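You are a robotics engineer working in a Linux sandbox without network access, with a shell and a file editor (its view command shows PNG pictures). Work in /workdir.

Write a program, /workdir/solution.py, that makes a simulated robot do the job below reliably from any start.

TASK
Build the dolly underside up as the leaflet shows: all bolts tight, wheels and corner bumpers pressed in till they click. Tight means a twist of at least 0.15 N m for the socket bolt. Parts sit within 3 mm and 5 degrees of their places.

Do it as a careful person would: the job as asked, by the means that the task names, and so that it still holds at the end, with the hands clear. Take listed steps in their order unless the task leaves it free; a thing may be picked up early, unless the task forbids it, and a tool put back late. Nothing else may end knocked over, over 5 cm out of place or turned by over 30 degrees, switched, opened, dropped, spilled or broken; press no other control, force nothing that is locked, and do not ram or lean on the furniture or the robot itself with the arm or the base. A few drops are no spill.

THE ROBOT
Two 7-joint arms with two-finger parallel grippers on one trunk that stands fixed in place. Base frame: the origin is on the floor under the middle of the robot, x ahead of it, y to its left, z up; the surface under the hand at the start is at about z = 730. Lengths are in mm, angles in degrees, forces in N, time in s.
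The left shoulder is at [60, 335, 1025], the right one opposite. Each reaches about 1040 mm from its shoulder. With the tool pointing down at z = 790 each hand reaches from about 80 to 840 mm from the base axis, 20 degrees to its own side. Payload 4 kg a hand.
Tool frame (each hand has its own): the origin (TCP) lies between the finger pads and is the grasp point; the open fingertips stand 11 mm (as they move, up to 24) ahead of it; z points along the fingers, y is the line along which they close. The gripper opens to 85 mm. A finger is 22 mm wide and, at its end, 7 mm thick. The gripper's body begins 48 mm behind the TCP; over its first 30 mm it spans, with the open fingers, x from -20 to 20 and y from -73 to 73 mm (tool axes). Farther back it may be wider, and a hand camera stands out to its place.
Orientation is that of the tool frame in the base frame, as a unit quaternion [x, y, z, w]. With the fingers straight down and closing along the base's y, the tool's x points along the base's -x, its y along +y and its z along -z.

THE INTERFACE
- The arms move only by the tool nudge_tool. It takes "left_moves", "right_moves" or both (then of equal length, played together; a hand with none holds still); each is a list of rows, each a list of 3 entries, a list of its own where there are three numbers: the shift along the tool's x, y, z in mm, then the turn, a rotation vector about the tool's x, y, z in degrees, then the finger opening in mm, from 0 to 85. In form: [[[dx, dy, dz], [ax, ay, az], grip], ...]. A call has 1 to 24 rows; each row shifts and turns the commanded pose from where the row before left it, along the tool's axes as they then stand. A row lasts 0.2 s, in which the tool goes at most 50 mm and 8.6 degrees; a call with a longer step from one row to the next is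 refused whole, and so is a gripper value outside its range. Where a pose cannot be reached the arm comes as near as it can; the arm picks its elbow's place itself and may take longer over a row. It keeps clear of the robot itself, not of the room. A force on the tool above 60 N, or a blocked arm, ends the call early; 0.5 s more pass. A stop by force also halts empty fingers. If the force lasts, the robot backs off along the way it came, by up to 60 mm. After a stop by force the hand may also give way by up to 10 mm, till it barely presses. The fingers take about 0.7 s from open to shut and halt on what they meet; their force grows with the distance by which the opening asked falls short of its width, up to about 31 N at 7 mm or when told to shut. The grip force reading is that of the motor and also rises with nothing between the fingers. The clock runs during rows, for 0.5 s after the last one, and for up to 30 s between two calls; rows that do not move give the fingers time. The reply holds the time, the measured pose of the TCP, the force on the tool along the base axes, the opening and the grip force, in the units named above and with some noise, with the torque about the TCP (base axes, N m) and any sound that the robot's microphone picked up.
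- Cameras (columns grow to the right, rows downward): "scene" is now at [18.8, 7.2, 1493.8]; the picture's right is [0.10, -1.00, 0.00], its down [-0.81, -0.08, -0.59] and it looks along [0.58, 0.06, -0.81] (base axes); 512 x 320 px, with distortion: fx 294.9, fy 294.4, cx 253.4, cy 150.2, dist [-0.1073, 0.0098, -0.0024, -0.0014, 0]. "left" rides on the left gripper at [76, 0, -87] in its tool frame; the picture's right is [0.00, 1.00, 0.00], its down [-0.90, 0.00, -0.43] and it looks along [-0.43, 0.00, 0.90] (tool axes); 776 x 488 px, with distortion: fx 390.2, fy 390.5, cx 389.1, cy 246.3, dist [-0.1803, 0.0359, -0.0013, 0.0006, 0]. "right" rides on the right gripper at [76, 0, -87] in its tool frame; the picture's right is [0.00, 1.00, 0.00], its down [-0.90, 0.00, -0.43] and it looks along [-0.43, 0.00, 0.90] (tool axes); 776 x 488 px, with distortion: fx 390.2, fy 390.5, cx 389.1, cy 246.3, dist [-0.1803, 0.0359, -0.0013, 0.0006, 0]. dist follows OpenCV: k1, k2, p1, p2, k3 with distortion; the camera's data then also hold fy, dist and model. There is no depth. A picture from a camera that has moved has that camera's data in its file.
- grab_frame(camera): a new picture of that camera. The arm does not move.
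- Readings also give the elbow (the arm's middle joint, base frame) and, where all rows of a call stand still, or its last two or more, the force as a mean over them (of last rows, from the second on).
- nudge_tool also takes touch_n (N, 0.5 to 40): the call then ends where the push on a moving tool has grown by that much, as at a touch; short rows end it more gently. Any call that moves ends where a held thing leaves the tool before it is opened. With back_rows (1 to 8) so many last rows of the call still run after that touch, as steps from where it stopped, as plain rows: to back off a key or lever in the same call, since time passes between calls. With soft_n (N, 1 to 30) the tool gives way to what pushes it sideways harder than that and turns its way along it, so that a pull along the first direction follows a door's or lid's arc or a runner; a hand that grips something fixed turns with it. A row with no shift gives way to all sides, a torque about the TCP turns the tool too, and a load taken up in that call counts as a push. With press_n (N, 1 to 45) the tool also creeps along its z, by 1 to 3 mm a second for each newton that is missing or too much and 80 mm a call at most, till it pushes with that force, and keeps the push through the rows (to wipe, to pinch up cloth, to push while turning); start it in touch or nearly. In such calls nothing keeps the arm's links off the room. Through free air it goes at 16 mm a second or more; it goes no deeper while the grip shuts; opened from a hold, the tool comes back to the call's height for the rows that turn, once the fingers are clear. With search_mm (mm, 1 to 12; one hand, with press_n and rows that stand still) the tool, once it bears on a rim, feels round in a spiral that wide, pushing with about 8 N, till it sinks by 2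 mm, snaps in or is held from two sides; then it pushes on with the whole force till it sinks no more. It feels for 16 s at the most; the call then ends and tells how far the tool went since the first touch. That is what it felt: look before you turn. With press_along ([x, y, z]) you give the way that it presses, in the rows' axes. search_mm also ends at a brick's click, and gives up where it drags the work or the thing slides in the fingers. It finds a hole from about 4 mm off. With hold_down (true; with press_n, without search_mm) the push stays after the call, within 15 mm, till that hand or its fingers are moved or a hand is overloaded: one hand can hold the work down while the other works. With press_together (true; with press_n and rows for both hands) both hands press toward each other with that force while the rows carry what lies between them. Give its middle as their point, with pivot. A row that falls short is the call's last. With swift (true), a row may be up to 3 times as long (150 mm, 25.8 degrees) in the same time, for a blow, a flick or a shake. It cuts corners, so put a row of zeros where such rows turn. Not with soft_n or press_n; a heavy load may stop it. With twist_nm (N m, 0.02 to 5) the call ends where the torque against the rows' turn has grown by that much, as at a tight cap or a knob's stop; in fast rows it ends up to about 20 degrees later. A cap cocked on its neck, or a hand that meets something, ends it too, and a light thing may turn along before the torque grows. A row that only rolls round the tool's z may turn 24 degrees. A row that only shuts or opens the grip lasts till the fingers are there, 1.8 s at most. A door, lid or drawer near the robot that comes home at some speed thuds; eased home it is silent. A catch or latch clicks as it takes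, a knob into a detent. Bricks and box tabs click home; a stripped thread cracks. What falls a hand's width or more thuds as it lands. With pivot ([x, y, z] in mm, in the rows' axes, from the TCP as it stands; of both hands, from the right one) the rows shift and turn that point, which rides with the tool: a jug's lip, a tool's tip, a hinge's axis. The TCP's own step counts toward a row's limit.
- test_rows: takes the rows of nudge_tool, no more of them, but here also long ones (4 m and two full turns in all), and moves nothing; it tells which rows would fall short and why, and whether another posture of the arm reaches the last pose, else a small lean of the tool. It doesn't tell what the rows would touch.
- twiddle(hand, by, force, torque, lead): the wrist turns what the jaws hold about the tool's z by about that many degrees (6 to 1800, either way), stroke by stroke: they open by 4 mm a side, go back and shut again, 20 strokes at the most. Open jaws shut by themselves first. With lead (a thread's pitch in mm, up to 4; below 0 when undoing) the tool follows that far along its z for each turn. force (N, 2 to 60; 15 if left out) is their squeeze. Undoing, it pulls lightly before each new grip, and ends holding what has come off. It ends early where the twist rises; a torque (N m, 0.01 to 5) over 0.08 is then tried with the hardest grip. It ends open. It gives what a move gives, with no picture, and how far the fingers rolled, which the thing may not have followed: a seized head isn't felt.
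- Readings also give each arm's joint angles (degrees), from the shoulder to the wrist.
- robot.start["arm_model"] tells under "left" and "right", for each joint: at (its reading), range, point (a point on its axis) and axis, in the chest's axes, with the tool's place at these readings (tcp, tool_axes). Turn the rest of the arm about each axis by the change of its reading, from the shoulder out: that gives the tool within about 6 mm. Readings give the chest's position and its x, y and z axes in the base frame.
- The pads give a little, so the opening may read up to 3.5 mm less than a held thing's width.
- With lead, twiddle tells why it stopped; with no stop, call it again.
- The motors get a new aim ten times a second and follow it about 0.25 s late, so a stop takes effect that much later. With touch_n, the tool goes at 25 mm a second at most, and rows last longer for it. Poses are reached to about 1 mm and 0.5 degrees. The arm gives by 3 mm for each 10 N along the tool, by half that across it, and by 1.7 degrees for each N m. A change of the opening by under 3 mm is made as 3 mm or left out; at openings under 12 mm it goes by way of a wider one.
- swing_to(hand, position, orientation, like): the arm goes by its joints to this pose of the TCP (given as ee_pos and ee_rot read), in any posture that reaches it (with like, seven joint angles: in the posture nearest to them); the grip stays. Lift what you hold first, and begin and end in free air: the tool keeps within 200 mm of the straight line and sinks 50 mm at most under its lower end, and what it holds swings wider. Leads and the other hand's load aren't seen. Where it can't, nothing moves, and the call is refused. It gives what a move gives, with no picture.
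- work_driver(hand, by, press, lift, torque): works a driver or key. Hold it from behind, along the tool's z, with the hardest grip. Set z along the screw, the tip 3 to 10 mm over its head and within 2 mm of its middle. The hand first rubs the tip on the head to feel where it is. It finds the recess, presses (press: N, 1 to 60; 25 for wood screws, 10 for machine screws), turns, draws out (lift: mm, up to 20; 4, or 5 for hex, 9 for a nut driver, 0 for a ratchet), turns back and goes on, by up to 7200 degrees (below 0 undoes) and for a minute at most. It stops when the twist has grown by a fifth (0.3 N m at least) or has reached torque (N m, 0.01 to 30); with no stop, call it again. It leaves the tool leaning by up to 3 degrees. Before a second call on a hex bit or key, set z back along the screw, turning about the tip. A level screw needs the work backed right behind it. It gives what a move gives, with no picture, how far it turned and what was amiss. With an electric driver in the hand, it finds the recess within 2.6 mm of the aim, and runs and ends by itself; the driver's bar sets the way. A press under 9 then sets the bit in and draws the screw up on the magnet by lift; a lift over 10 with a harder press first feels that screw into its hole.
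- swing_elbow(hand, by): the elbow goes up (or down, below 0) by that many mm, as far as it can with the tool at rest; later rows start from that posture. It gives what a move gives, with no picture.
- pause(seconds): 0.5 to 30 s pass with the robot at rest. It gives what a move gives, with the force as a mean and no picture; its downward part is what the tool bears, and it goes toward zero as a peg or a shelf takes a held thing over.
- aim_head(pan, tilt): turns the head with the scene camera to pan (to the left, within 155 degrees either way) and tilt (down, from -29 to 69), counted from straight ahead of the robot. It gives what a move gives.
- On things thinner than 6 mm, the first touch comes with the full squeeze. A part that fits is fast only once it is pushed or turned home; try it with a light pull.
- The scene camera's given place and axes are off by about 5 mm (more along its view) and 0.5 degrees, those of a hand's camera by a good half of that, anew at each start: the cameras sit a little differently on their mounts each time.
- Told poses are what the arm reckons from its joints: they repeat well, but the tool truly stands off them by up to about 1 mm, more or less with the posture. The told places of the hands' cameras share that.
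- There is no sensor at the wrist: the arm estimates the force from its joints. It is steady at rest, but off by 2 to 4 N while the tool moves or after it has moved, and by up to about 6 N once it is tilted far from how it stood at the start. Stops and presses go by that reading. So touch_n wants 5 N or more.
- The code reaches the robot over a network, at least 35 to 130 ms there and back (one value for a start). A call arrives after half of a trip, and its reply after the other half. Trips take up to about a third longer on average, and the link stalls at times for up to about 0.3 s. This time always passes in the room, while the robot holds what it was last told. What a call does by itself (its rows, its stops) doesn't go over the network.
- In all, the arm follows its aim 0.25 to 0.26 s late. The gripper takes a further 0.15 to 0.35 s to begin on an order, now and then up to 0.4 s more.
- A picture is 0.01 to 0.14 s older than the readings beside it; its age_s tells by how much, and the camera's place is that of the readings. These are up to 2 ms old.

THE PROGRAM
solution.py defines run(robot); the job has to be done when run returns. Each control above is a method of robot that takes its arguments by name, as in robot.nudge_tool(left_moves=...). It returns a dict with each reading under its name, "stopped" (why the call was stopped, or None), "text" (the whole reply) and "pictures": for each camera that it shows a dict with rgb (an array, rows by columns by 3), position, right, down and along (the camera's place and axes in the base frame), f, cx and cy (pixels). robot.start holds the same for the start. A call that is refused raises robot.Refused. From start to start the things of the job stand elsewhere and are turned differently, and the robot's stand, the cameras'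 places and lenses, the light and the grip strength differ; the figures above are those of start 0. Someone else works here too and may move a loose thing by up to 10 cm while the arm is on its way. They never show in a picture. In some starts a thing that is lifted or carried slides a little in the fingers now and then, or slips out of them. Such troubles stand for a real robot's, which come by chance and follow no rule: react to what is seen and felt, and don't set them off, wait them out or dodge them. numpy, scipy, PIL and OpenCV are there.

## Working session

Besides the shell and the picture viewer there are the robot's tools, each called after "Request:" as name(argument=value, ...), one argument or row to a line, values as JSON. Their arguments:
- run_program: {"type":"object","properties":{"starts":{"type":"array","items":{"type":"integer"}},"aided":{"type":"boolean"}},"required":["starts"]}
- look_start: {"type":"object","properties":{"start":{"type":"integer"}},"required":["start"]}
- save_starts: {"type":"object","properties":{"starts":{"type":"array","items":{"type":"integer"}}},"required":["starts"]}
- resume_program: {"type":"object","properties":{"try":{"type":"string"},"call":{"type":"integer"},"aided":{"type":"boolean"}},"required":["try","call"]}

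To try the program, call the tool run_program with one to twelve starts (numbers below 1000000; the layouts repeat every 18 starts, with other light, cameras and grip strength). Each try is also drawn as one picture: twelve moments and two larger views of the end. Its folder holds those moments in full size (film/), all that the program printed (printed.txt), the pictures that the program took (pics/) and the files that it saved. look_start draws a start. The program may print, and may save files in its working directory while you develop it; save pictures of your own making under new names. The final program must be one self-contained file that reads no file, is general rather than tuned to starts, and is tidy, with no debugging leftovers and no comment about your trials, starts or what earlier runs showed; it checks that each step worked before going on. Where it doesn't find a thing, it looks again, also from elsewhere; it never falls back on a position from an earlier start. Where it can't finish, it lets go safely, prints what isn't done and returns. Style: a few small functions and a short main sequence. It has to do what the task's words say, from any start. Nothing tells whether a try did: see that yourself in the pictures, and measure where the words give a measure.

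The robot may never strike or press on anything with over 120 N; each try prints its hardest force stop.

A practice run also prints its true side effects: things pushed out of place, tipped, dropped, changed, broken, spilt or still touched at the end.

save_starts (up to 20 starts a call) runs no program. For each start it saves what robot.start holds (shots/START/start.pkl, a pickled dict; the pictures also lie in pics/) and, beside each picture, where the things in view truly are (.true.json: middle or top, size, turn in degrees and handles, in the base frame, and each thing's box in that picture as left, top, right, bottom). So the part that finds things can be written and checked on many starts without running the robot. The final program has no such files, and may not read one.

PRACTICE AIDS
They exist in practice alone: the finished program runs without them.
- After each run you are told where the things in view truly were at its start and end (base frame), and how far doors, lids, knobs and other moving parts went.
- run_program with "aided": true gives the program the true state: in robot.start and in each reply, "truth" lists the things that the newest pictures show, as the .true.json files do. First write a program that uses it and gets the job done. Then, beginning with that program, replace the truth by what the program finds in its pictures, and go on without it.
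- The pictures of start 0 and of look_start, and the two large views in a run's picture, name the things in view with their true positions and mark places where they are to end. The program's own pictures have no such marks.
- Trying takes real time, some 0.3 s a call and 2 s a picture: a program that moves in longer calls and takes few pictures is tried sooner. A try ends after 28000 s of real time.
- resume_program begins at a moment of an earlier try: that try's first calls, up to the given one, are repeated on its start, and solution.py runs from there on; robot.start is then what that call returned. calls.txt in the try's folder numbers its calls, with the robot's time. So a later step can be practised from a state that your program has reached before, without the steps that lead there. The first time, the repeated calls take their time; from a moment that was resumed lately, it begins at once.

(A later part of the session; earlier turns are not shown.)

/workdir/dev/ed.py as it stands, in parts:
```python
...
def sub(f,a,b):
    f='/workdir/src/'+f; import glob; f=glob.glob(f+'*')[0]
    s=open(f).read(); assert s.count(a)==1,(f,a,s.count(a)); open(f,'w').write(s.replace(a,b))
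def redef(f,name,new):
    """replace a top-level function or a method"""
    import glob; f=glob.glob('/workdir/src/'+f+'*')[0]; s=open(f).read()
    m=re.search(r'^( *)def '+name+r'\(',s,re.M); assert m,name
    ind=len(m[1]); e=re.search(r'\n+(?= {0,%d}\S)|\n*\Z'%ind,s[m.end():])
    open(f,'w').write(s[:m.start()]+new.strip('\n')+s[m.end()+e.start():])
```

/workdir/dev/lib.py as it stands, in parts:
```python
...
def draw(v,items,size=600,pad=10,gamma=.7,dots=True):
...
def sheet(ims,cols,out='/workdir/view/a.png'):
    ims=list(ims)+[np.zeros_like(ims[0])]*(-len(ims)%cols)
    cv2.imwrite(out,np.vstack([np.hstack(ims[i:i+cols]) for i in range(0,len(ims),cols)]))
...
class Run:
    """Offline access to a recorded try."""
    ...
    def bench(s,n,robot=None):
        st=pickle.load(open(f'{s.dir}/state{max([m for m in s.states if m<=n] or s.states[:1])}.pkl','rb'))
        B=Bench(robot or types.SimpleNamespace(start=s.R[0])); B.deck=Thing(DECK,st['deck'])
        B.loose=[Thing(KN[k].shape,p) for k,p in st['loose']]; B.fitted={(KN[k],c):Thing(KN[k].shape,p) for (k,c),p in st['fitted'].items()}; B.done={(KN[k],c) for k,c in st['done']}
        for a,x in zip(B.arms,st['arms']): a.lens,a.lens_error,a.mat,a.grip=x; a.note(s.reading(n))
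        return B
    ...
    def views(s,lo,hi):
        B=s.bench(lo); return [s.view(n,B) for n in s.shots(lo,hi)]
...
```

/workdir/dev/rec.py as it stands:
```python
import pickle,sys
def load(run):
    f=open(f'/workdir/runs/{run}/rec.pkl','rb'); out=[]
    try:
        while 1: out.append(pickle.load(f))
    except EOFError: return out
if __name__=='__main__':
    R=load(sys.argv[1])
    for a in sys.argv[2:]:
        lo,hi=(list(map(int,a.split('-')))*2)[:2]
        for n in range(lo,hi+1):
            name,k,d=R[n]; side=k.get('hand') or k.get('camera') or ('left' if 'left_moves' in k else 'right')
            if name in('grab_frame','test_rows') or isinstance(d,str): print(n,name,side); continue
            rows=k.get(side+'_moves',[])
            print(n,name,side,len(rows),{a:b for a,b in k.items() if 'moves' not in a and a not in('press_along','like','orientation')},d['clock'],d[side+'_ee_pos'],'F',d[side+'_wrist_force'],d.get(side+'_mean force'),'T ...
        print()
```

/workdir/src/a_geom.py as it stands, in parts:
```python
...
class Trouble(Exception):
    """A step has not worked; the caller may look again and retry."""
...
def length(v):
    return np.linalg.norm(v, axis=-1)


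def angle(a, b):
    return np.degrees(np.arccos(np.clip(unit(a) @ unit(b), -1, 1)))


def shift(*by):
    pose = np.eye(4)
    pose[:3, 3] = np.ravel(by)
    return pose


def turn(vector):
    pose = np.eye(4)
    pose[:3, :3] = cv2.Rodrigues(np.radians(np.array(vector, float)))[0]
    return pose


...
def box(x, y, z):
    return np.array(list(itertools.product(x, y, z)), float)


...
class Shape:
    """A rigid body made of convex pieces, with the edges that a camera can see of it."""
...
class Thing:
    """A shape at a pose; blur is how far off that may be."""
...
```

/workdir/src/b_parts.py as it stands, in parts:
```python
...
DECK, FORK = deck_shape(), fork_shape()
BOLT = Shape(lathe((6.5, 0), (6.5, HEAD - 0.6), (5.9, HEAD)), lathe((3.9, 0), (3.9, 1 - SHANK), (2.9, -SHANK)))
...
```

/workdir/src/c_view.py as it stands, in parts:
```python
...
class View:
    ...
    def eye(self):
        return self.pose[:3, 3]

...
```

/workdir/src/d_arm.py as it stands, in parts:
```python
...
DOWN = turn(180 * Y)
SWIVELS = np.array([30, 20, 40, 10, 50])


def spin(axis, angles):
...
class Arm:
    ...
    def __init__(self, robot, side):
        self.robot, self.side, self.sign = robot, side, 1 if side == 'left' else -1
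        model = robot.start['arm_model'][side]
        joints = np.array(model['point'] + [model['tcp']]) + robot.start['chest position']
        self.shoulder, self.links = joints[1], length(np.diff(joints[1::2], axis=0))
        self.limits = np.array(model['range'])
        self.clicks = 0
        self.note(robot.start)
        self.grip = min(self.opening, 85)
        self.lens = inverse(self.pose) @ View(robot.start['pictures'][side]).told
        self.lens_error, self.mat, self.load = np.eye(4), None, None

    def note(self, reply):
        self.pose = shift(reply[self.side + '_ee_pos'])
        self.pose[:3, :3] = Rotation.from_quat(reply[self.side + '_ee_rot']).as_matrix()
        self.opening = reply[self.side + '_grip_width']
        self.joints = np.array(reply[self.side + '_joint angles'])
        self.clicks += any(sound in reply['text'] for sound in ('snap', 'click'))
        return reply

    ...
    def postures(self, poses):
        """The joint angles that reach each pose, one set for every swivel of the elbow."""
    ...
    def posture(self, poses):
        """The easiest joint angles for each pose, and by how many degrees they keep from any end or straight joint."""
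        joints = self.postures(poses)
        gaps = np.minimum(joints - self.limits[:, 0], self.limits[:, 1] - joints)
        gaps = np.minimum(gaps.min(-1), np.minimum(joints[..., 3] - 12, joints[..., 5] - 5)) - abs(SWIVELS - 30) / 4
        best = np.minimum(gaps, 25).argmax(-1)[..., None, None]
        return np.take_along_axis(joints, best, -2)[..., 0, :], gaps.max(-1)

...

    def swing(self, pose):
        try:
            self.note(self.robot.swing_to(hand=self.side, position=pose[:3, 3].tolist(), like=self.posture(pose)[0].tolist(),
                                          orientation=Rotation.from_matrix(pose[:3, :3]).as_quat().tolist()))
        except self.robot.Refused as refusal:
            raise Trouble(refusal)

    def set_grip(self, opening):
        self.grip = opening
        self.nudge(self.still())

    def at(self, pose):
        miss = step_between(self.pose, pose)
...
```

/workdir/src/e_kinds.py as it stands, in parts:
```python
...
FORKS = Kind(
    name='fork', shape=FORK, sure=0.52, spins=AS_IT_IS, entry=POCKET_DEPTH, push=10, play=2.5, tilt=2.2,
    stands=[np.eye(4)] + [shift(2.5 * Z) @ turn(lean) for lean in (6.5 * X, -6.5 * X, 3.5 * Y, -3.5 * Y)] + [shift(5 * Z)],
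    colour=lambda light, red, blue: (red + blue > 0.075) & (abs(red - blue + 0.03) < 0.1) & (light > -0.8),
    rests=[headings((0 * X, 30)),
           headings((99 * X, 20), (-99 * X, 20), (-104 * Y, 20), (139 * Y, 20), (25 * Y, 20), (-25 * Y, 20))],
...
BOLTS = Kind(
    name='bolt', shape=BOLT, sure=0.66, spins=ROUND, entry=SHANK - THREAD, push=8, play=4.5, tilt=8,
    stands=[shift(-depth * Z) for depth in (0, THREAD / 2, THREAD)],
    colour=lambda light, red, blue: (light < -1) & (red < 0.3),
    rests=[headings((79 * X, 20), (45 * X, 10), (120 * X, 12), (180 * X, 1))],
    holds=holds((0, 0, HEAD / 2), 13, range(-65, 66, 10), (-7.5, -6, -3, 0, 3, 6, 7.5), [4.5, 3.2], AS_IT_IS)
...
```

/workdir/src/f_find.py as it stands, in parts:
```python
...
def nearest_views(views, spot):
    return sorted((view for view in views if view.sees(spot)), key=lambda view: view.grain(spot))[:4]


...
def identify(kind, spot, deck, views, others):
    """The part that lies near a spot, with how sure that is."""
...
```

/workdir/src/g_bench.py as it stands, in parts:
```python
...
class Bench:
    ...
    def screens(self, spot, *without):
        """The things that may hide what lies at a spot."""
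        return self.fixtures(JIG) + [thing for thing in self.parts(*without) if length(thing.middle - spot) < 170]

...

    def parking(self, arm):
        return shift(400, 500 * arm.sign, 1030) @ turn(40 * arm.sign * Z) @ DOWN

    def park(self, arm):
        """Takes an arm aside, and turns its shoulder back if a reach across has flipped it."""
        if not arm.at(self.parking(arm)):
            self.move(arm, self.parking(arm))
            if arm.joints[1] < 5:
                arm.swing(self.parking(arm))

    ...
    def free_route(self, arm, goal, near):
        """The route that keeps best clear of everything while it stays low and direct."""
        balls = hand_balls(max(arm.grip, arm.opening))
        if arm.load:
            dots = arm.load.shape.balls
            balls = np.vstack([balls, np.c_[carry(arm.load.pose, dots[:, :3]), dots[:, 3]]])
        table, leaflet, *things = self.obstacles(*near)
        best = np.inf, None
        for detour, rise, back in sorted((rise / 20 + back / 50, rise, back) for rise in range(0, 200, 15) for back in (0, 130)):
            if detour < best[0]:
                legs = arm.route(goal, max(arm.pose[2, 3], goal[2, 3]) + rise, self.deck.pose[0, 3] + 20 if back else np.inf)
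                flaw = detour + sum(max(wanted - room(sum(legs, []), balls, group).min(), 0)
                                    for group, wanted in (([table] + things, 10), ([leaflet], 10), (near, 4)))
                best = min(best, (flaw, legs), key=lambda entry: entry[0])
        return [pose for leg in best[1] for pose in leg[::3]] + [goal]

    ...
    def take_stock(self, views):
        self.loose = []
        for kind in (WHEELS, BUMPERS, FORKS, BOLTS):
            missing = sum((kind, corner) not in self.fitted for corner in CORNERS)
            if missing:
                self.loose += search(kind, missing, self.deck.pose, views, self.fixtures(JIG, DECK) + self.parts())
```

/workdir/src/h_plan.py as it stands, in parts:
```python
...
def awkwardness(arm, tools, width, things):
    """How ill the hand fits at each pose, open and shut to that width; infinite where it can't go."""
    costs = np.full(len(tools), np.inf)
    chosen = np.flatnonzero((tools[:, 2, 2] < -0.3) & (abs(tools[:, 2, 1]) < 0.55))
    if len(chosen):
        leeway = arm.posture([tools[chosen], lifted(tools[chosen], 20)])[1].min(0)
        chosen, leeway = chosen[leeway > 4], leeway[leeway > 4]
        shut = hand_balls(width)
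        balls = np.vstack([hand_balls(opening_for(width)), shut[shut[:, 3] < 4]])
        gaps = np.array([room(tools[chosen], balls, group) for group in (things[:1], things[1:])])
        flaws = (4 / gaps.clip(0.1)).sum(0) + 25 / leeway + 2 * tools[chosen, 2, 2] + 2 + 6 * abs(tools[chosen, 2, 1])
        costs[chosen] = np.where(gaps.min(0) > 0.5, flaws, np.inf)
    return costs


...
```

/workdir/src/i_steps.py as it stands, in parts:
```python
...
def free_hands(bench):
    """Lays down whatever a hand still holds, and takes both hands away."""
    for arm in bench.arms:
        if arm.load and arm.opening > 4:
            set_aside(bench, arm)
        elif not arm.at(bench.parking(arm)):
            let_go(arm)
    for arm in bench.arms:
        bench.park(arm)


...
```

```bash
cd /workdir; cat dev/wrap.py; cat dev/lib.py; cat dev/holds.py; cat dev/ed.py; python dev/holds.py 018 bolt
```

```text
# ======== development wrapper
import pickle, time, os, traceback, types
np.set_printoptions(precision=1, suppress=True, linewidth=200)
_L = types.SimpleNamespace(f=None, n=0, clock=0, depth=0, bench=None, rec=None)
def log(*a):
    print(f'[{_L.n} {_L.clock:.0f}]' + ' ' * _L.depth, *a, file=_L.f, flush=True)
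def _p(T): return f'{T[:3,3]}'
class Spy:
    def __init__(s, robot): s.r, s.start, s.Refused = robot, robot.start, robot.Refused
    def __getattr__(s, name):
        def call(**k):
            _L.n += 1
            try: d = getattr(s.r, name)(**k)
            except s.Refused as e:
                log('REFUSED', name, e)
                if _L.rec: pickle.dump((name, k, str(e)), _L.rec); _L.rec.flush()
                raise
            if _L.rec:
                c = dict(d); c['pictures'] = {a: {x: y for x, y in b.items() if x != 'rgb'} for a, b in d.get('pictures', {}).items()}
                pickle.dump((name, k, c), _L.rec); _L.rec.flush()
            _L.clock = d.get('clock', _L.clock)
            side = k.get('hand') or ('left' if 'left_moves' in k else 'right')
            skip = ('clock', 'left_', 'right_', 'left joints', 'right joints', 'chest', 'head pan')
            extra = ' | '.join(l for l in d['text'].split('\n') if l and not l.startswith(skip)).replace('the commanded pose now lies on the row\'s line, as far along as the tool got', '')
            if name == 'test_rows':
                if 'fall short' in d['text']: log('test_rows', d['text'][:200].replace('\n', ' '))
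            elif name != 'grab_frame' and (extra or name != 'nudge_tool' or 'press_n' in k):
                log(name, side, {a: b for a, b in k.items() if a in ('press_n', 'search_mm', 'touch_n', 'by')}, d[side + '_ee_pos'], 'F', d[side + '_wrist_force'], 'w', d[side + '_grip_width'], extra)
            return d
        return call
def _nm(x):
    if isinstance(x, Kind): return x.name
    if isinstance(x, Arm): return x.side
    if isinstance(x, Plan): return f'Plan({x.arm.side} {x.cost:.1f} at {x.part.middle} tilt {angle(x.grasp[:3,2],-Z):.0f}>{angle((x.target@inverse(x.hold.pose))[:3,2],-Z):.0f} w{x.hold.width} hold {x.hold.pose[:3,3]} to {_p(x.target)})'
    if isinstance(x, Thing): return f'{x.middle}/{angle(x.pose[:3,2],Z):.0f}'
    if isinstance(x, np.ndarray): return _p(x) if x.shape == (4, 4) else ''
    if isinstance(x, (float, np.floating)): return f'{x:.2f}'
    if isinstance(x, tuple): return '(' + ','.join(map(_nm, x)) + ')'
    return str(x) if isinstance(x, (int, bool, str, type(None), np.bool_)) else ''
def _trace(owner, name, enter=True):
    f = owner[name] if isinstance(owner, dict) else getattr(owner, name)
    def g(*a, **k):
        if name == 'install': _dump(a[0])
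        if enter: log('>', name, *filter(None, map(_nm, a)))
        _L.depth += 1
        try: r = f(*a, **k)
        except Trouble as t:
            if not getattr(t, 'told', 0): log('TROUBLE', t); t.told = 1
            raise
        finally: _L.depth -= 1
        if name == 'examine': log('<', name, _nm(a[3]))
        elif name == 'take_stock': log('stock', ' '.join(next(k.name[:2] for k in KINDS if k.shape is p.shape) + _nm(p) for p in a[0].loose))
        elif name == 'pick': log('<', name, 'w', a[1].arm.opening, 'miss', a[1].arm.load.pose[:3,3] - a[1].hold.pose[:3,3])
        elif name == 'seated':
            m, p = max(_L.fits, key=lambda e: e[0]); log('< seated', a[1].name, r is not None, len(a[3]), f'{m:.2f}', step_between(a[0].seat(a[1], a[2]), p), ' '.join(f'{m:.2f}' for m, _ in _L.fits)); _L.fits = []
        elif name == 'calibrate': log('<', name, _nm(r), step_between(np.eye(4), a[0].lens_error))
        elif r is not None or not enter: log('<', name, _nm(r))
        return r
    if isinstance(owner, dict): owner[name] = g
    else: setattr(owner, name, g)
for _n in 'install examine pick lay_down put_in tighten click_home recover press_on take_aim'.split():
    if _n in globals(): _trace(globals(), _n)
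for _n in 'choose calibrate identify'.split(): _trace(globals(), _n, False)
for _n in 'take_stock seated'.split(): _trace(Bench, _n, False)
_locate = locate
def locate(shape, pose, views, slack, others=(), axes=np.eye(4)):
    p, m = _locate(shape, pose, views, slack, others, axes)
    if slack[0] == 2: _L.fits = getattr(_L, 'fits', []) + [(m, p)]
    if slack[0] == 2.5: _L.held = getattr(_L, 'held', []) + [m]
    if slack[0] == 1.5: log('locate', {FORK: 'fork', BOLT: 'bolt', WHEEL: 'wheel', BUMPER: 'bumper', DECK: 'deck'}[shape], f'{m:.2f}', step_between(inverse(axes) @ pose @ shift(shape.middle), inverse(axes) @ p @ shift(shape.middle)))
    return p, m
_see = see_load
def see_load(arm, kind, view):
    before, _L.held = arm.load.pose @ shift(kind.shape.middle), []
    try: _see(arm, kind, view)
    finally: log('held', kind.name, f'{_L.held[0]:.2f} {max(_L.held):.2f}', step_between(before, arm.load.pose @ shift(kind.shape.middle)))
def _dump(b):
    _L.bench = b; nm = lambda t: next(k.name for k in KINDS if k.shape is t.shape)
    if _L.rec: pickle.dump(dict(deck=b.deck.pose, loose=[(nm(t), t.pose) for t in b.loose], fitted={(k.name, c): t.pose for (k, c), t in b.fitted.items()},
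        done={(k.name, c) for k, c in b.done}, arms=[(a.lens, a.lens_error, a.mat, a.grip) for a in b.arms], start=b.robot.start if _L.n < 90 else None), open(f'state{_L.n}.pkl', 'wb'))
_run = run
def run(robot):
    _L.f = open('log.txt', 'w'); _L.rec = open('rec.pkl', 'wb'); pickle.dump(robot.start, _L.rec)
    t = time.time()
    try: _run(Spy(robot))
    except Exception: traceback.print_exc(file=_L.f); _L.f.flush(); print(traceback.format_exc()[-600:])
    print(f'clock {_L.clock:.0f} calls {_L.n} cpu {time.process_time():.0f} real {time.time()-t:.0f}')
import pickle,glob,json,time,sys,types
for f in sorted(glob.glob('/workdir/src/*.py')): exec(compile(open(f).read(),f,'exec'))
np.set_printoptions(precision=2,suppress=True,linewidth=170)
MO={'left':shift(-.24,1.02,-3.2)@turn([-.16,.09,-.36]),'right':shift(2.5,2.16,2.5)@turn([-.2,.27,-.24])}
def oldview(f):
    d=pickle.load(open(f,'rb')); p,R,w=d['pose']; T=shift(p); T[:3,:3]=R
    side,pic=list(d['pictures'].items())[0]
    told=frame(pic['position'],pic['along'],pic['down'])
    return View(pic,types.SimpleNamespace(lens_error=MO[side],lens=inverse(T)@told,opening=w))
def draw(v,items,size=600,pad=10,gamma=.7,dots=True):
    uvs=[v.outline(s,T,spacing=1.5)[1] for s,T in items]; a=np.vstack(uvs+[v.pixels(carry(items[0][1],items[0][0].middle))[None]])
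    lo=np.clip(a.min(0)-pad,0,np.array(v.rgb.shape[1::-1])-20).astype(int); hi=np.clip(a.max(0)+pad,lo+10,v.rgb.shape[1::-1]).astype(int)
    scale=size/max(hi-lo)
    im=cv2.resize(v.rgb[lo[1]:hi[1],lo[0]:hi[0],::-1],None,fx=scale,fy=scale,interpolation=cv2.INTER_CUBIC)
    im=(255*(im/255.)**gamma).astype(np.uint8)
    if dots:
      for uv,c in zip(uvs,[(0,255,0),(255,0,255),(255,255,0),(0,0,255)]*9):
        for u in ((uv-lo+.5)*scale-.5): cv2.circle(im,tuple(np.round(u).astype(int)),1 if size>450 else 0,c,-1)
    return np.pad(im[:size,:size],((0,max(0,size-im.shape[0])),(0,max(0,size-im.shape[1])),(0,0)))
def sheet(ims,cols,out='/workdir/view/a.png'):
    ims=list(ims)+[np.zeros_like(ims[0])]*(-len(ims)%cols)
    cv2.imwrite(out,np.vstack([np.hstack(ims[i:i+cols]) for i in range(0,len(ims),cols)]))
def load_survey(run):
    d=pickle.load(open(f'/workdir/runs/{run}/survey.pkl','rb')); rob=types.SimpleNamespace(start=d['start'])
    arms={s:Arm(rob,s) for s in ('left','right')}; V={}
    for tag,side,p,op,pose,j in d['views']:
        arms[side].opening=op; V[side,tag]=View(p,arms[side])
    return d,arms,V
NAMES={'castor fork':'fork','socket bolt':'bolt','castor wheel':'wheel','corner bumper':'bumper'}
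def truth(s):
    out=[]
    for f in sorted(glob.glob(f'/workdir/shots/{s%18}/pics/*.true.json')):
        for t in json.load(open(f))['things']:
            if t['name'] in NAMES and not any(o[0]==NAMES[t['name']] and length(o[1]-t['centre'])<3 for o in out): out.append((NAMES[t['name']],np.array(t['centre']),t['yaw'],t['tilt']))
    return out
def survey(s,run='012'):
    import os
    d,arms,V=load_survey(f'{run}_start{s}'); f=f'/workdir/view/cal{run}_{s}.pkl'
    if not os.path.exists(f):
        D=find_deck(View(d['scene'])); ms=[]
        for side,a in arms.items(): D,m=calibrate(a,D,[v for (sd,t),v in V.items() if sd==side and t>=2]); ms.append((m,D[:3,3]))
        pickle.dump((D,{k:a.lens_error for k,a in arms.items()}),open(f,'wb')); print(s,ms)
    D,E=pickle.load(open(f,'rb'))
    for (side,t),v in V.items(): v.pose=v.told@E[side]; v.key=side,t
    B=Bench(types.SimpleNamespace(start=d['start'])); B.deck=Thing(DECK,D)
    for a in B.arms: a.lens_error=E[a.side]
    for v in V.values():
        sp=carry(D,BARE_MAT); sp=sp[v.sees(sp)]; v.mat=np.median(v.logs(v.pixels(sp[None]))[0],0)
    return B,list(V.values())
S12=[0,1,2,3,4,5,6,7,8,9,10,15]
import os
sys.path.insert(0,'/workdir/dev')
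from rec import load as load_rec
KN={k.name:k for k in KINDS}
class Run:
    """Offline access to a recorded try."""
    def __init__(s,run):
        s.dir=f'/workdir/runs/{run}'; s.R=load_rec(run); s.states=sorted(int(f.split('state')[-1][:-4]) for f in glob.glob(s.dir+'/state*.pkl'))
    def picture(s,n):
        side,p=list(s.R[n][2]['pictures'].items())[0]
        files=sorted((f for f in glob.glob(s.dir+'/pics/*.png') if '/000_' not in f),key=lambda f:int(os.path.basename(f).split('_')[0]))
        grabs=[i for i in range(1,len(s.R)) if s.R[i][0]=='grab_frame']
        return side,dict(p,rgb=cv2.imread(files[grabs.index(n)-len(grabs)])[:,:,::-1].copy())
    def reading(s,n):
        return next(s.R[i][2] for i in range(n,0,-1) if 'left_ee_pos' in s.R[i][2])
    def bench(s,n,robot=None):
        st=pickle.load(open(f'{s.dir}/state{max([m for m in s.states if m<=n] or s.states[:1])}.pkl','rb'))
        B=Bench(robot or types.SimpleNamespace(start=s.R[0])); B.deck=Thing(DECK,st['deck'])
        B.loose=[Thing(KN[k].shape,p) for k,p in st['loose']]; B.fitted={(KN[k],c):Thing(KN[k].shape,p) for (k,c),p in st['fitted'].items()}; B.done={(KN[k],c) for k,c in st['done']}
        for a,x in zip(B.arms,st['arms']): a.lens,a.lens_error,a.mat,a.grip=x; a.note(s.reading(n))
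        return B
    def view(s,n,B=None):
        B=B or s.bench(n); side,p=s.picture(n); a=B.arms[side=='right']; a.note(s.reading(n))
        a.robot=types.SimpleNamespace(grab_frame=lambda camera:{'pictures':{camera:p}}); v=B.look(a); v.key=n,side; return v
    def shots(s,lo=0,hi=10**9): return [n for n in range(max(lo,1),min(hi+1,len(s.R))) if s.R[n][0]=='grab_frame' and s.R[n][1]['camera']!='scene']
    def views(s,lo,hi):
        B=s.bench(lo); return [s.view(n,B) for n in s.shots(lo,hi)]
def whole(v,items=(),scale=.66,rot=True):
    im=cv2.resize(v.rgb[:,:,::-1],None,fx=scale,fy=scale,interpolation=cv2.INTER_AREA if scale<1 else cv2.INTER_CUBIC)
    for (sh,T),c in zip(items,[(0,255,0)]*99):
        for u in v.outline(sh,T,spacing=3/scale)[1]: cv2.circle(im,tuple(np.round((u+.5)*scale-.5).astype(int)),0,c,-1)
    if rot: im=im[::-1,::-1].copy()
    cv2.putText(im,str(v.key),(5,18),0,.55,(0,255,255),2); return im
import re,glob,sys
kind=sys.argv[2]
for f in sorted(glob.glob(f'/workdir/runs/{sys.argv[1]}*/log.txt')):
    cur=None
    for l in open(f):
        l=re.sub(r' +',' ',l).replace('[ ','[')
        m=re.search(r'^\[(\d+).*> pick Plan\((\w+) (\S+) at \[(.*?)\] tilt (\S+) w(\S+) hold \[(.*?)\] to \[(.*?)\]',l)
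        if m: cur=f"{f.split('start')[1][:-8]} {m[1]} {m[2][0]} c{m[3]} t{m[5]} w{m[6]} h[{m[7]}] to {' '.join(x.split('.')[0] for x in m[8].split()[:2])}"
        m=re.search(r'< pick w (\S+) miss \[(.*)\]',l)
        if m and cur: cur+=f' W{m[1]}'
        m=re.search(r'held '+kind+r' (\S+ \S+) \[(.*)\]',l)
        if m: v=m[2].split(); print(cur or '      again','|',m[1],v[0],v[2],'sw',v[4]); cur=None
        if 'TROUBLE' in l and kind in l: print('      ',l.strip())
import re
def sub(f,a,b):
    f='/workdir/src/'+f; import glob; f=glob.glob(f+'*')[0]
    s=open(f).read(); assert s.count(a)==1,(f,a,s.count(a)); open(f,'w').write(s.replace(a,b))
def redef(f,name,new):
    """replace a top-level function or a method"""
    import glob; f=glob.glob('/workdir/src/'+f+'*')[0]; s=open(f).read()
    m=re.search(r'^( *)def '+name+r'\(',s,re.M); assert m,name
    ind=len(m[1]); e=re.search(r'\n+(?= {0,%d}\S)|\n*\Z'%ind,s[m.end():])
    open(f,'w').write(s[:m.start()]+new.strip('\n')+s[m.end()+e.start():])
18 300 r c6.6 t62>15 w13 h[-6.5 0. 24.9] to 642 -8 W12.8 | 0.80 0.81 0.2 2.4 sw 0.7
18 366 l c12.7 t61>15 w13 h[-6.5 0. 24.9] to 642 109 W12.8 | 0.38 0.84 -2.2 -1.6 sw -0.4
18 448 r c7.2 t10>65 w13 h[-6.6 0. 22.8] to 526 -8 W12.8 | 0.85 0.85 -0.7 0.2 sw -1.
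       [509 1347] TROUBLE no bolt can be got at
18 594 l c11.1 t11>65 w13 h[-6.6 0. 22.8] to 526 109 W12.8 | 0.85 0.87 -0.7 0.7 sw -0.8
22 174 r c7.0 t11>65 w13 h[-6.6 0. 22.8] to 593 91 W12.8 | 0.82 0.83 -1.1 0.4 sw 0.9
22 240 r c7.7 t11>65 w13 h[-6.6 0. 22.8] to 593 209 W12.8 | 0.91 0.92 -0.1 0.9 sw -0.7
22 328 r c11.2 t62>15 w13 h[-6.5 0. 24.9] to 477 91 W11.6 | 0.86 0.86 2. 2.7 sw -1.
22 416 r c8.7 t62>15 w13 h[-6.5 0. 24.9] to 477 209 W12.8 | 0.89 0.90 0.7 3.2 sw 0.7
25 182 r c7.6 t12>65 w13 h[-6.6 0. 22.8] to 592 41 W12.9 | 0.90 0.94 1.2 -1. sw 0.3
25 246 l c13.5 t63>15 w13 h[-6.5 0. 24.9] to 592 159 W12.9 | 0.86 0.86 -0.8 -0.4 sw -2.5
25 310 r c10.2 t63>15 w13 h[-6.5 0. 24.9] to 476 40 W12.2 | 0.85 0.88 2.5 -0.5 sw -7.5
      again | 0.87 0.92 -1.1 1.5 sw 2.1
25 381 l c20.1 t40>25 w13 h[-5.8 0. 24.7] to 476 158 W12.9 | 0.75 0.81 -0.2 1.4 sw 10.2
       [390 1110] TROUBLE the bolt has shifted too far in the hand
25 453 r c7.0 t11>65 w13 h[-6.6 0. 22.8] to 476 158 W12.9 | 0.85 0.89 0.3 -0.2 sw -2.
26 173 r c6.7 t11>65 w13 h[-6.6 0. 22.8] to 693 41 W12.8 | 0.87 0.87 0.7 0. sw -1.4
26 239 r c7.1 t11>65 w13 h[-6.6 0. 22.8] to 692 159 W12.8 | 0.86 0.86 0.1 -0.2 sw -1.2
26 302 l c6.8 t11>65 w13 h[-6.6 0. 22.8] to 577 41 W12.8 | 0.81 0.81 0.9 -1.1 sw 2.7
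26 390 l c13.1 t12>65 w13 h[-6.6 0. 22.8] to 576 159 W12.8 | 0.91 0.91 -0.7 -0.4 sw -0.9
27 172 l c7.0 t63>15 w13 h[6.5 0. 24.9] to 743 41 W12.7 | 0.84 0.91 -3.4 1.1 sw -14.8
      again | 0.82 0.91 -3.3 2.9 sw -5.2
      again | 0.90 0.92 0.2 -0.2 sw -0.
       [198 285] TROUBLE the bolt is not in its hole
       [255 362] TROUBLE the bolt is not in its hole
       [311 436] TROUBLE the bolt is not in its hole
       [367 508] TROUBLE the bolt is not in its hole
       [423 582] TROUBLE the bolt is not in its hole
       [479 659] TROUBLE the bolt is not in its hole
       [535 739] TROUBLE the bolt is not in its hole
       [591 816] TROUBLE the bolt is not in its hole
28 175 r c6.8 t11>65 w13 h[-6.6 0. 22.8] to 692 -9 W12.9 | 0.87 0.87 0.8 0.3 sw -1.6
28 239 l c7.4 t62>15 w13 h[-6.5 0. 24.9] to 692 108 W12.9 | 0.87 0.87 -1. -0.9 sw -0.5
28 301 l c7.3 t11>65 w13 h[-6.6 0. 22.8] to 576 -9 W12.3 | 0.84 0.85 0.6 1. sw -0.5
28 365 r c7.5 t11>65 w13 h[-6.6 0. 22.8] to 576 108 W12.9 | 0.90 0.90 -0. -0.2 sw -0.4
30 179 l c7.6 t11>65 w13 h[-9.6 0. 22.8] to 542 41 W12.9 | 0.84 0.84 0.6 -0.4 sw -2.
30 242 r c7.4 t11>65 w13 h[-6.6 0. 22.8] to 541 159 W12.9 | 0.86 0.86 0.1 -0.2 sw -0.4
30 305 l c7.1 t11>65 w13 h[-6.6 0. 22.8] to 426 41 W12.9 | 0.83 0.83 0.3 0.2 sw -0.2
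30 368 r c7.3 t11>65 w13 h[-6.6 0. 22.8] to 425 159 W12.9 | 0.90 0.90 -0.5 0.1 sw -1.
31 182 r c7.5 t63>15 w13 h[-6.5 0. 24.9] to 644 41 W11.6 | 0.50 0.71 0.4 4.9 sw 3.9
      again | 0.82 0.84 -0.3 0.7 sw 1.7
31 250 r c7.3 t63>15 w13 h[-6.5 0. 24.9] to 643 159 W11.6 | 0.57 0.66 -1. 3.9 sw -2.6
      again | 0.74 0.77 -0.9 1.2 sw 0.3
31 317 l c7.0 t11>65 w13 h[-6.6 0. 22.8] to 528 40 W12.8 | 0.83 0.83 0.6 -0.5 sw -0.6
31 380 r c7.0 t11>65 w13 h[-6.6 0. 22.8] to 527 158 W11.6 | 0.83 0.86 -0.6 2.5 sw -0.9
32 230 l c7.6 t11>65 w13 h[-6.6 0. 22.8] to 592 -7 W12.8 | 0.86 0.86 1. -1.4 sw -1.3
32 303 l c7.6 t11>65 w13 h[-6.6 0. 22.8] to 592 110 W12.8 | 0.92 0.92 0.8 -0.4 sw -0.3
32 369 r c11.3 t51>25 w13 h[-4.3 0. 24.7] to 476 -8 W12.8 | 0.87 0.87 0.6 1.3 sw -0.6
       [390 920] TROUBLE the bolt is not in its hole
       [444 983] TROUBLE the bolt is not in its hole
32 550 l c7.0 t62>15 w13 h[-6.5 0. 24.9] to 476 109 W12.8 | 0.89 0.90 -0.7 0.3 sw -0.6
33 174 r c6.6 t63>15 w13 h[-6.5 0. 24.9] to 593 41 W12.9 | 0.87 0.87 1. 0.2 sw -0.4
33 238 r c7.5 t11>65 w13 h[-6.6 0. 22.8] to 593 159 W12.9 | 0.78 0.78 0.2 -0.5 sw -0.1
33 303 r c7.8 t11>65 w13 h[-6.6 0. 22.8] to 477 41 W12.9 | 0.82 0.82 0.1 -0.8 sw -2.1
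33 390 l c12.7 t12>65 w13 h[-6.6 0. 22.8] to 477 159 W12.9 | 0.88 0.90 1. -0.9 sw -0.2
35 180 r c7.2 t62>15 w13 h[-6.5 0. 24.9] to 592 -58 W12.8 | 0.35 0.54 3.3 1.6 sw 2.
       [197 302] TROUBLE the bolt is not held as it should be
35 320 l c7.0 t12>65 w13 h[-6.6 0. 22.8] to 592 -58 W12.8 | 0.77 0.77 0.9 0.1 sw -0.5
35 384 r c7.6 t11>65 w13 h[-6.6 0. 22.8] to 592 59 W12.8 | 0.87 0.87 1.5 0.7 sw 0.
35 473 l c11.2 t12>65 w13 h[-6.6 0. 22.8] to 476 -59 W12.8 | 0.80 0.82 1.4 -0.5 sw -0.2
       [528 1278] TROUBLE no bolt can be got at
35 590 l c4.8 t1>25 w13 h[1.7 0. 24.7] to 476 59 W12.8 | 0.77 0.77 -0.9 0.7 sw 1.
```

```bash
cd /workdir; cat dev/tr.sh dev/lg.sh dev/mk.sh dev/resume.py; ls dev; ls shots | tr '\n' ' '; df -h . | tail -1; dev/tr.sh 018 0 60
```

```text
#!/bin/bash
# tr.sh RUNPREFIX [lines]: what led up to each trouble
for d in /workdir/runs/$1*; do r=$(basename $d); echo "== $r"; W=${W:-170} /workdir/dev/lg.sh $r | grep -vE "stock|> recover" | grep -B${2:-5} -E "TROUBLE|Traceback" | head -${3:-60}; done
#!/bin/bash
# lg.sh RUN lo hi : filtered log between call numbers
awk -v lo=${2:-0} -v hi=${3:-99999} '{n=substr($1,2)+0; if ($1 !~ /^\[/ || (n>=lo && n<=hi)) print}' /workdir/runs/$1/log.txt | grep -vE "identify|> (pick|put_in|take_aim|examine|press_on|click_home|tighten)|< click_home|< take_aim" | sed -E 's/nudge_tool //; s/the (left|right) tool went since the first touch/went/; s/stopped in row [0-9]+ \((left|right) hand\)/stop/; s/  +/ /g; s/\[ /[/g' | cut -c1-${W:-200}
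#!/bin/bash
cd /workdir; cat src/*.py dev/wrap.py $@ > solution.py; python -c "import solution"
# resume.py RUN CALL [extra.py]: builds a solution.py that takes up the state of a recorded try
import sys,pickle,glob,base64,os,numpy as np
sys.path.insert(0,'/workdir/dev'); from rec import load
run,n=sys.argv[1],int(sys.argv[2]); R=load(run); d=f'/workdir/runs/{run}'
m=max(k for k in (int(f.split('state')[-1][:-4]) for f in glob.glob(d+'/state*.pkl')) if k<=n)
st=pickle.load(open(f'{d}/state{m}.pkl','rb')); st['start']={k:v for k,v in R[0].items() if k!='truth'}
for p in st['start']['pictures'].values(): p['rgb']=np.zeros((8,8,3),np.uint8)
open('/workdir/dev/_res.py','w').write(f'''
import base64
_ST=pickle.loads(base64.b64decode({base64.b64encode(pickle.dumps(st))!r}))
_spy=Spy.__init__
def _init(s,robot): _spy(s,robot); s.now=robot.start; s.start=_ST['start']
Spy.__init__=_init
def _restore(B):
    KN={{k.name:k for k in KINDS}}; B.deck=Thing(DECK,_ST['deck'])
    B.loose=[Thing(KN[k].shape,p) for k,p in _ST['loose']]; B.fitted={{(KN[k],c):Thing(KN[k].shape,p) for (k,c),p in _ST['fitted'].items()}}; B.done={{(KN[k],c) for k,c in _ST['done']}}
    now=B.robot.pause(seconds=0.5)
    for a,x in zip(B.arms,_ST['arms']): a.lens,a.lens_error,a.mat,_=x; a.note(now); a.grip=min(a.opening,85)
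Bench.set_up=_restore
_install=install
def install(bench,kind,corner):
    if (kind,corner) not in bench.done: _install(bench,kind,corner)
''')
os.system('/workdir/dev/mk.sh dev/_res.py '+' '.join(sys.argv[3:])); print('state',m)
_res.py
base0.py
base1.py
cal1.py
camu.py
e1.py
e2.py
e3.py
e4.py
e5.py
e6.py
e7.py
e8.py
e9.py
ed.py
fitshape.py
holds.py
kin1.py
lg.sh
lib.py
m1.py
mk.sh
only.py
pics.py
rec.py
resume.py
shapes.py
sheet.py
show.py
sv.py
t1.py
t10.py
t11.py
t12.py
t2.py
t3.py
t4.py
t5.py
t6.py
t7.py
t8.py
t9.py
tr.sh
v0.py
wrap.py
x1.py
0 1 10 11 12 13 14 15 16 17 2 3 4 5 6 7 8 9 900 901 902 903 904 905 906 907 908 909 910 911 912 913 914 915 916 917 918 919 /dev/vda        252G  4.1G   78G   5% /
== 018_start18
[131 188] TROUBLE stop: the held thing left the tool; the commanded pose is now the measured one
--
[185 269] TROUBLE the fork is not where it was
--
[509 1347] TROUBLE no bolt can be got at
--
[665 1707] TROUBLE stop: the held thing left the tool; the commanded pose is now the measured one
== 018_start22
[553 1506] TROUBLE stop: the arm was blocked (hand on the other arm); the commanded pose is now the measured one
== 018_start23
== 018_start25
[390 1110] TROUBLE the bolt has shifted too far in the hand
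--
[623 1605] TROUBLE the wheel is not where it was
== 018_start26
== 018_start27
[198 285] TROUBLE the bolt is not in its hole
--
[255 362] TROUBLE the bolt is not in its hole
--
[311 436] TROUBLE the bolt is not in its hole
--
[367 508] TROUBLE the bolt is not in its hole
--
[423 582] TROUBLE the bolt is not in its hole
--
[479 659] TROUBLE the bolt is not in its hole
--
[535 739] TROUBLE the bolt is not in its hole
--
[591 816] TROUBLE the bolt is not in its hole
== 018_start28
== 018_start30
== 018_start31
[647 1654] TROUBLE the bumper does not go in
== 018_start32
[119 167] TROUBLE the fork is not where it was
--
[390 920] TROUBLE the bolt is not in its hole
--
[444 983] TROUBLE the bolt is not in its hole
== 018_start33
[463 1307] TROUBLE stop: the held thing left the tool; the commanded pose is now the measured one
--
[603 1503] TROUBLE it found no way there; nothing moved
== 018_start35
[197 302] TROUBLE the bolt is not held as it should be
--
[528 1278] TROUBLE no bolt can be got at
--
[762 1780] TROUBLE stop: the held thing left the tool; the commanded pose is now the measured one
```

```bash
cd /workdir; dev/lg.sh 018_start27 165 260; dev/lg.sh 018_start32 365 470; dev/lg.sh 018_start35 175 330
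```

```text
[166 239] < seated fork True 2 0.80 [0.7 -1.3 0.3 0.1 0.2 -0.1] 0.80 0.57 0.55 0.80 0.80 0.80
[166 239] > install bolt (1,-1)
[166 239] < choose Plan(left 7.0 at [470. 158. 747.8] tilt 62>15 w13 hold [6.5 0. 24.9] to [743.2 41. 767.2])
[172 251] < examine [469.8 158.3 747.8]/78
[178 261] < pick w 12.7 miss [0.1 0. -0.6]
[181 265] held bolt 0.84 0.91 [-3.4 -0.2 1.1 -0.3 -14.8 -0.1]
[181 265] locate deck 0.70 [0.3 -0.4 0. -0.1 -0.1 0.1]
[184 268] held bolt 0.82 0.91 [-3.3 -0. 2.9 0.1 -5.2 0.1]
[184 268] locate deck 0.68 [0.8 -0.4 -0.1 -0.1 0.2 0.1]
[187 270] held bolt 0.90 0.92 [0.2 0.1 -0.2 0.1 -0. 0. ]
[187 270] locate deck 0.69 [0.5 -0.4 -0.2 -0.1 -0.1 0.2]
[190 277] left {'press_n': 8} [728.9, 44.6, 791.5] F [-1.1, 1.0, 7.7] w 12.7 
[198 285] < seated bolt False 2 0.79 [1.4 -28.2 -12.4 -0.1 0.1 0.2] 0.75 0.79 0.76 0.33 0.33 0.35
[198 285] TROUBLE the bolt is not in its hole
[198 285] > recover (bolt,(1,-1)) 0
[247 339] < seated bolt True 4 0.49 [-0.9 -1.7 -8. 0.2 -0.4 -0. ] 0.26 0.41 0.49
[247 339] < seated fork True 4 0.71 [0.8 0. 0.4 0. -0.5 -0. ] 0.70 0.70 0.71 0.71 0.70 0.70
[247 339] < seated fork True 4 0.75 [1.2 -1. 0.6 -0.2 -0.2 0.3] 0.75 0.75 0.75 0.75 0.75 0.75
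[247 339] < seated fork True 4 0.73 [0.9 -1.2 0.5 -0.1 -0.3 -0.2] 0.73 0.73 0.73 0.73 0.73 0.73
[247 339] stock wh[637.1 560.4 748.8]/21 wh[512.6 560.4 748.6]/21 wh[475. 293.5 759.5]/0 wh[842.9 454.4 753.9]/39 bu[488.7 -57.3 750.4]/2 bu[680.4 -300.4 750.8]/2 bu[735.1 -333.9 751.4]/4 bu[486. -211
[247 339] > install bolt (1,-1)
[255 362] < seated bolt False 2 0.33 [-1.7 -0.3 -0.3 0.8 -0.3 0. ] 0.33 0.30 0.31
[255 362] TROUBLE the bolt is not in its hole
[255 362] > recover (bolt,(1,-1)) 25
[369 882] < examine [388.7 -254.8 748. ]/76
[375 892] < pick w 12.8 miss [0.9 0. 0.6]
[378 896] held bolt 0.87 0.87 [0.6 0.4 1.3 -0.6 -0.6 0.3]
[378 896] locate deck 0.74 [-0.4 0.4 0.3 0. 0.1 -0.1]
[381 904] right {'press_n': 8} [467.1, 2.4, 799.0] F [-1.5, 0.4, 8.3] w 12.4 
[382 914] right {'press_n': 8, 'search_mm': 3} [463.3, 4.8, 789.8] F [-0.7, -0.5, 3.0] w 11.2 went: [-3.8, 2.3, -9.2] | stop: it sank and bears again, or is held from two sides; the commanded pose is 
[390 920] < seated bolt False 2 0.58 [-0.4 -26.2 -11.2 0.1 -0.6 0.2] 0.58 0.24 0.35 0.38
[390 920] TROUBLE the bolt is not in its hole
[390 920] > recover (bolt,(-1,-1)) 25
[438 969] < seated bolt True 4 0.54 [-3.3 0.7 -3.4 1. -1.6 0.2] 0.29 0.54 0.50
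[438 969] < seated fork True 4 0.64 [0.6 -0.4 0.2 -0. -0.5 -0. ] 0.64 0.46 0.64 0.64 0.64 0.64
[438 969] stock wh[479.2 490. 759.9]/0 wh[390.3 475.8 759.8]/1 wh[465.5 377.1 760.1]/1 wh[365.8 206.8 759.7]/1 bu[519.2 -398.2 750.3]/3 bu[466.9 -406.9 745.8]/36 bu[342.4 -146.5 750.2]/2 bu[326.5 -76.
[438 969] > install bolt (-1,-1)
[444 983] < seated bolt False 2 0.41 [-2.9 1.1 -8. -0.5 -0.8 0.2] 0.30 0.31 0.41
[444 983] TROUBLE the bolt is not in its hole
[444 983] > recover (bolt,(-1,-1)) -25
[180 276] < examine [362.5 -234.5 748.2]/77
[186 286] < pick w 12.8 miss [-0.2 0. 0. ]
[189 290] held bolt 0.35 0.54 [3.3 0.6 1.6 -0.1 2. -0. ]
[189 290] locate deck 0.71 [0.3 -1.1 1.2 0.1 -0. 0.3]
[192 297] right {'press_n': 8} [585.3, -51.8, 802.7] F [-2.5, 0.7, 7.5] w 11.6 
[193 300] right {'press_n': 8, 'search_mm': 3} [582.9, -54.2, 798.3] F [0.3, 1.4, 0.3] w 0.0 went: [-2.5, -2.5, -4.3] | stop: the held thing left the tool; the commanded pose is now the measured one
[197 302] TROUBLE the bolt is not held as it should be
[197 302] > recover (bolt,(1,-1)) 0
[245 350] < seated bolt False 4 0.57 [1. -28.2 -10.5 -0.2 0.1 0.3] 0.57 0.16 0.23 0.24
[251 353] < seated bolt False 2 0.25 [-1. 2.3 -8.1 -0.7 -0.4 -0.1] 0.18 0.20 0.25
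[251 353] < seated fork True 4 0.57 [0.6 -0.3 0.6 0.1 -0.8 0.1] 0.57 0.57 0.57 0.57 0.57 0.57
[251 353] < seated fork True 4 0.54 [1.6 -1.1 -0.4 -0.6 -0.4 -0.7] 0.54 0.54 0.54 0.54 0.54 0.54
[251 353] < seated fork False 4 0.44 [1.1 -0.5 0.3 -0.1 -0.8 0.3] 0.43 0.43 0.44 0.43 0.43 0.43
[257 360] < seated fork True 2 0.69 [1.3 -1.8 0.7 0. 0.2 0. ] 0.69 0.69 0.37 0.69 0.69 0.69
[257 360] < seated fork True 4 0.55 [0.5 -0.2 0.5 0.6 -0.4 0.1] 0.55 0.55 0.55 0.55 0.55 0.55
[257 360] stock wh[545.3 430.8 760.1]/1 wh[654.9 363.1 758.8]/1 wh[331.2 367.5 760.1]/1 wh[331.2 158.3 759.9]/1 bu[549.4 -461.6 744.5]/28 bu[421.4 -460. 745.5]/33 bu[348.1 -162.5 750.8]/3 bu[343.4 -33
[257 360] > install bolt (1,-1)
[263 380] < examine [622. -85. 764.9]/76
[263 380] < choose Plan(left 13.4 at [622. -85. 764.9] tilt 29>0 w26 hold [8.3 3.9 19. ] to [349.5 -4.1 748.8])
[271 395] < examine [622.2 -82.6 764.3]/75
[279 407] < examine [622.1 -84.6 765.1]/74
[279 407] < choose Plan(left 14.8 at [622.1 -84.6 765.1] tilt 30>0 w26 hold [8.3 3.9 19. ] to [349.5 -4.1 748.8])
[287 422] < examine [622.2 -82.7 764.3]/77
[295 434] < examine [621.9 -84.8 765.3]/74
[295 434] < choose Plan(left 12.9 at [621.9 -84.8 765.3] tilt 30>0 w26 hold [8.3 3.9 19. ] to [349.5 -4.1 748.8])
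[303 448] < examine [621. -83.4 765.6]/78
[309 457] < pick w 25.2 miss [-0.1 0. -0.3]
[309 457] > lay_down left [349.5 -4.1 748.8]
[314 466] < choose Plan(left 6.7 at [350.2 -0. 749.3] tilt 14>65 w13 hold [-6.6 0. 22.8] to [592.6 -58.9 767. ])
[320 476] < examine [347.6 0.3 748.2]/77
[326 485] < pick w 12.8 miss [0.5 0. 0.2]
[329 489] held bolt 0.77 0.77 [0.9 1. 0.1 -0.2 -0.5 -0.2]
[329 489] locate deck 0.65 [-0.4 -0.4 1. 0.1 -0.1 0.2]
```

```bash
cd /workdir; cat > /tmp/e.py <<'EOF'
exec(open('dev/ed.py').read())
redef('d','swing','''
    def swing(self, pose):
        """Goes by the joints to an easy posture for the pose. The robot may need a few tries to find a way."""
        for like in [self.posture(pose)[0]] * 3 + list(self.postures(pose)[:3]):
            try:
                return self.note(self.robot.swing_to(
                    hand=self.side, position=pose[:3, 3].tolist(), like=like.tolist(),
                    orientation=Rotation.from_matrix(pose[:3, :3]).as_quat().tolist()))
            except self.robot.Refused as refusal:
                trouble = Trouble(refusal)
        raise trouble
''')
sub('d',"""        self.lens_error, self.mat, self.load = np.eye(4), None, None
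""","""        self.lens_error, self.mat, self.load = np.eye(4), None, None
        self.parking = shift(400, 500 * self.sign, 1030) @ turn(40 * self.sign * Z) @ DOWN
        self.other_arm = Thing(PARKED_ARM, shift(-500 * self.sign * Y))
""")
sub('d',"SWIVELS = np.array([30, 20, 40, 10, 50])\n","SWIVELS = np.array([30, 20, 40, 10, 50])\nPARKED_ARM = Shape(box((50, 490), (-90, 90), (1010, 1480)))\n")
sub('g',"""    def parking(self, arm):
        return shift(400, 500 * arm.sign, 1030) @ turn(40 * arm.sign * Z) @ DOWN

""","")
import glob
for f in glob.glob('src/*.py'):
    s=open(f).read(); s=s.replace('self.parking(arm)','arm.parking').replace('bench.parking(arm)','arm.parking'); open(f,'w').write(s)
sub('g',"for group, wanted in (([table] + things, 10)","for group, wanted in (([table, arm.other_arm] + things, 10)")
sub('h',"(things[:1], things[1:])","(things[:1], things[1:] + [arm.other_arm])")
EOF
python /tmp/e.py; grep -n "parking" src/*.py | cut -c1-150
cat > /tmp/t.py <<'EOF'
exec(open('/workdir/dev/lib.py').read())
r=Run('018_start27'); B=r.bench(198); V=r.views(199,247)
print(len(V), B.fitted.keys())
seat=B.seat(BOLTS,(1,-1)); print(seat[:3,3])
t=time.time(); B.take_stock(V); print(time.time()-t)
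for p in B.loose:
    if p.shape is BOLT: print(p.middle, angle(p.pose[:3,2],Z))
W=r.views(248,255); ims=[]
for v in nearest_views(V,seat[:3,3])+W:
    near=[(BOLT,p.pose) for p in B.loose if length(p.middle-seat[:3,3])<40]
    ims.append(draw(v,[(FORK,B.seat(FORKS,(1,-1)))]+near,size=400))
sheet(ims,3)
print(identify(BOLTS,seat[:3,3]-7*Z,B.deck.pose,W,B.screens(seat[:3,3])))
EOF
python /tmp/t.py
```

```text
src/d_arm.py:42:        self.parking = shift(400, 500 * self.sign, 1030) @ turn(40 * self.sign * Z) @ DOWN
src/g_bench.py:88:        if not arm.at(arm.parking):
src/g_bench.py:89:            self.move(arm, arm.parking)
src/g_bench.py:91:                arm.swing(arm.parking)
src/g_bench.py:151:            arm.swing(arm.parking)
src/h_plan.py:107:        options.append((costs.min() + 0.5 * arm.at(arm.parking), arm, tools[costs.argmin()]))
src/i_steps.py:245:        elif not arm.at(arm.parking):
14 dict_keys([(<__main__.Kind object at 0x7f232abbc050>, (1, -1)), (<__main__.Kind object at 0x7f232abbc050>, (1, 1)), (<__main__.Kind object at 0x7f232abbc050>, (-1, -1)), (<__main__.Kind object at 0x7f232abbc050>, (-1, 1))])
[743.22  40.97 767.16]
9.904634952545166
[741.35  39.74 766.27] 76.52850272153493
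[ 539.5  -177.64  748.12] 77.55894969132947
[ 560.26 -286.84  748.26] 77.5054533366108
[ 758.72 -281.17  748.34] 77.89108870827852
(np.float64(0.6456778142730019), <__main__.Thing object at 0x7f2328526ed0>)
```

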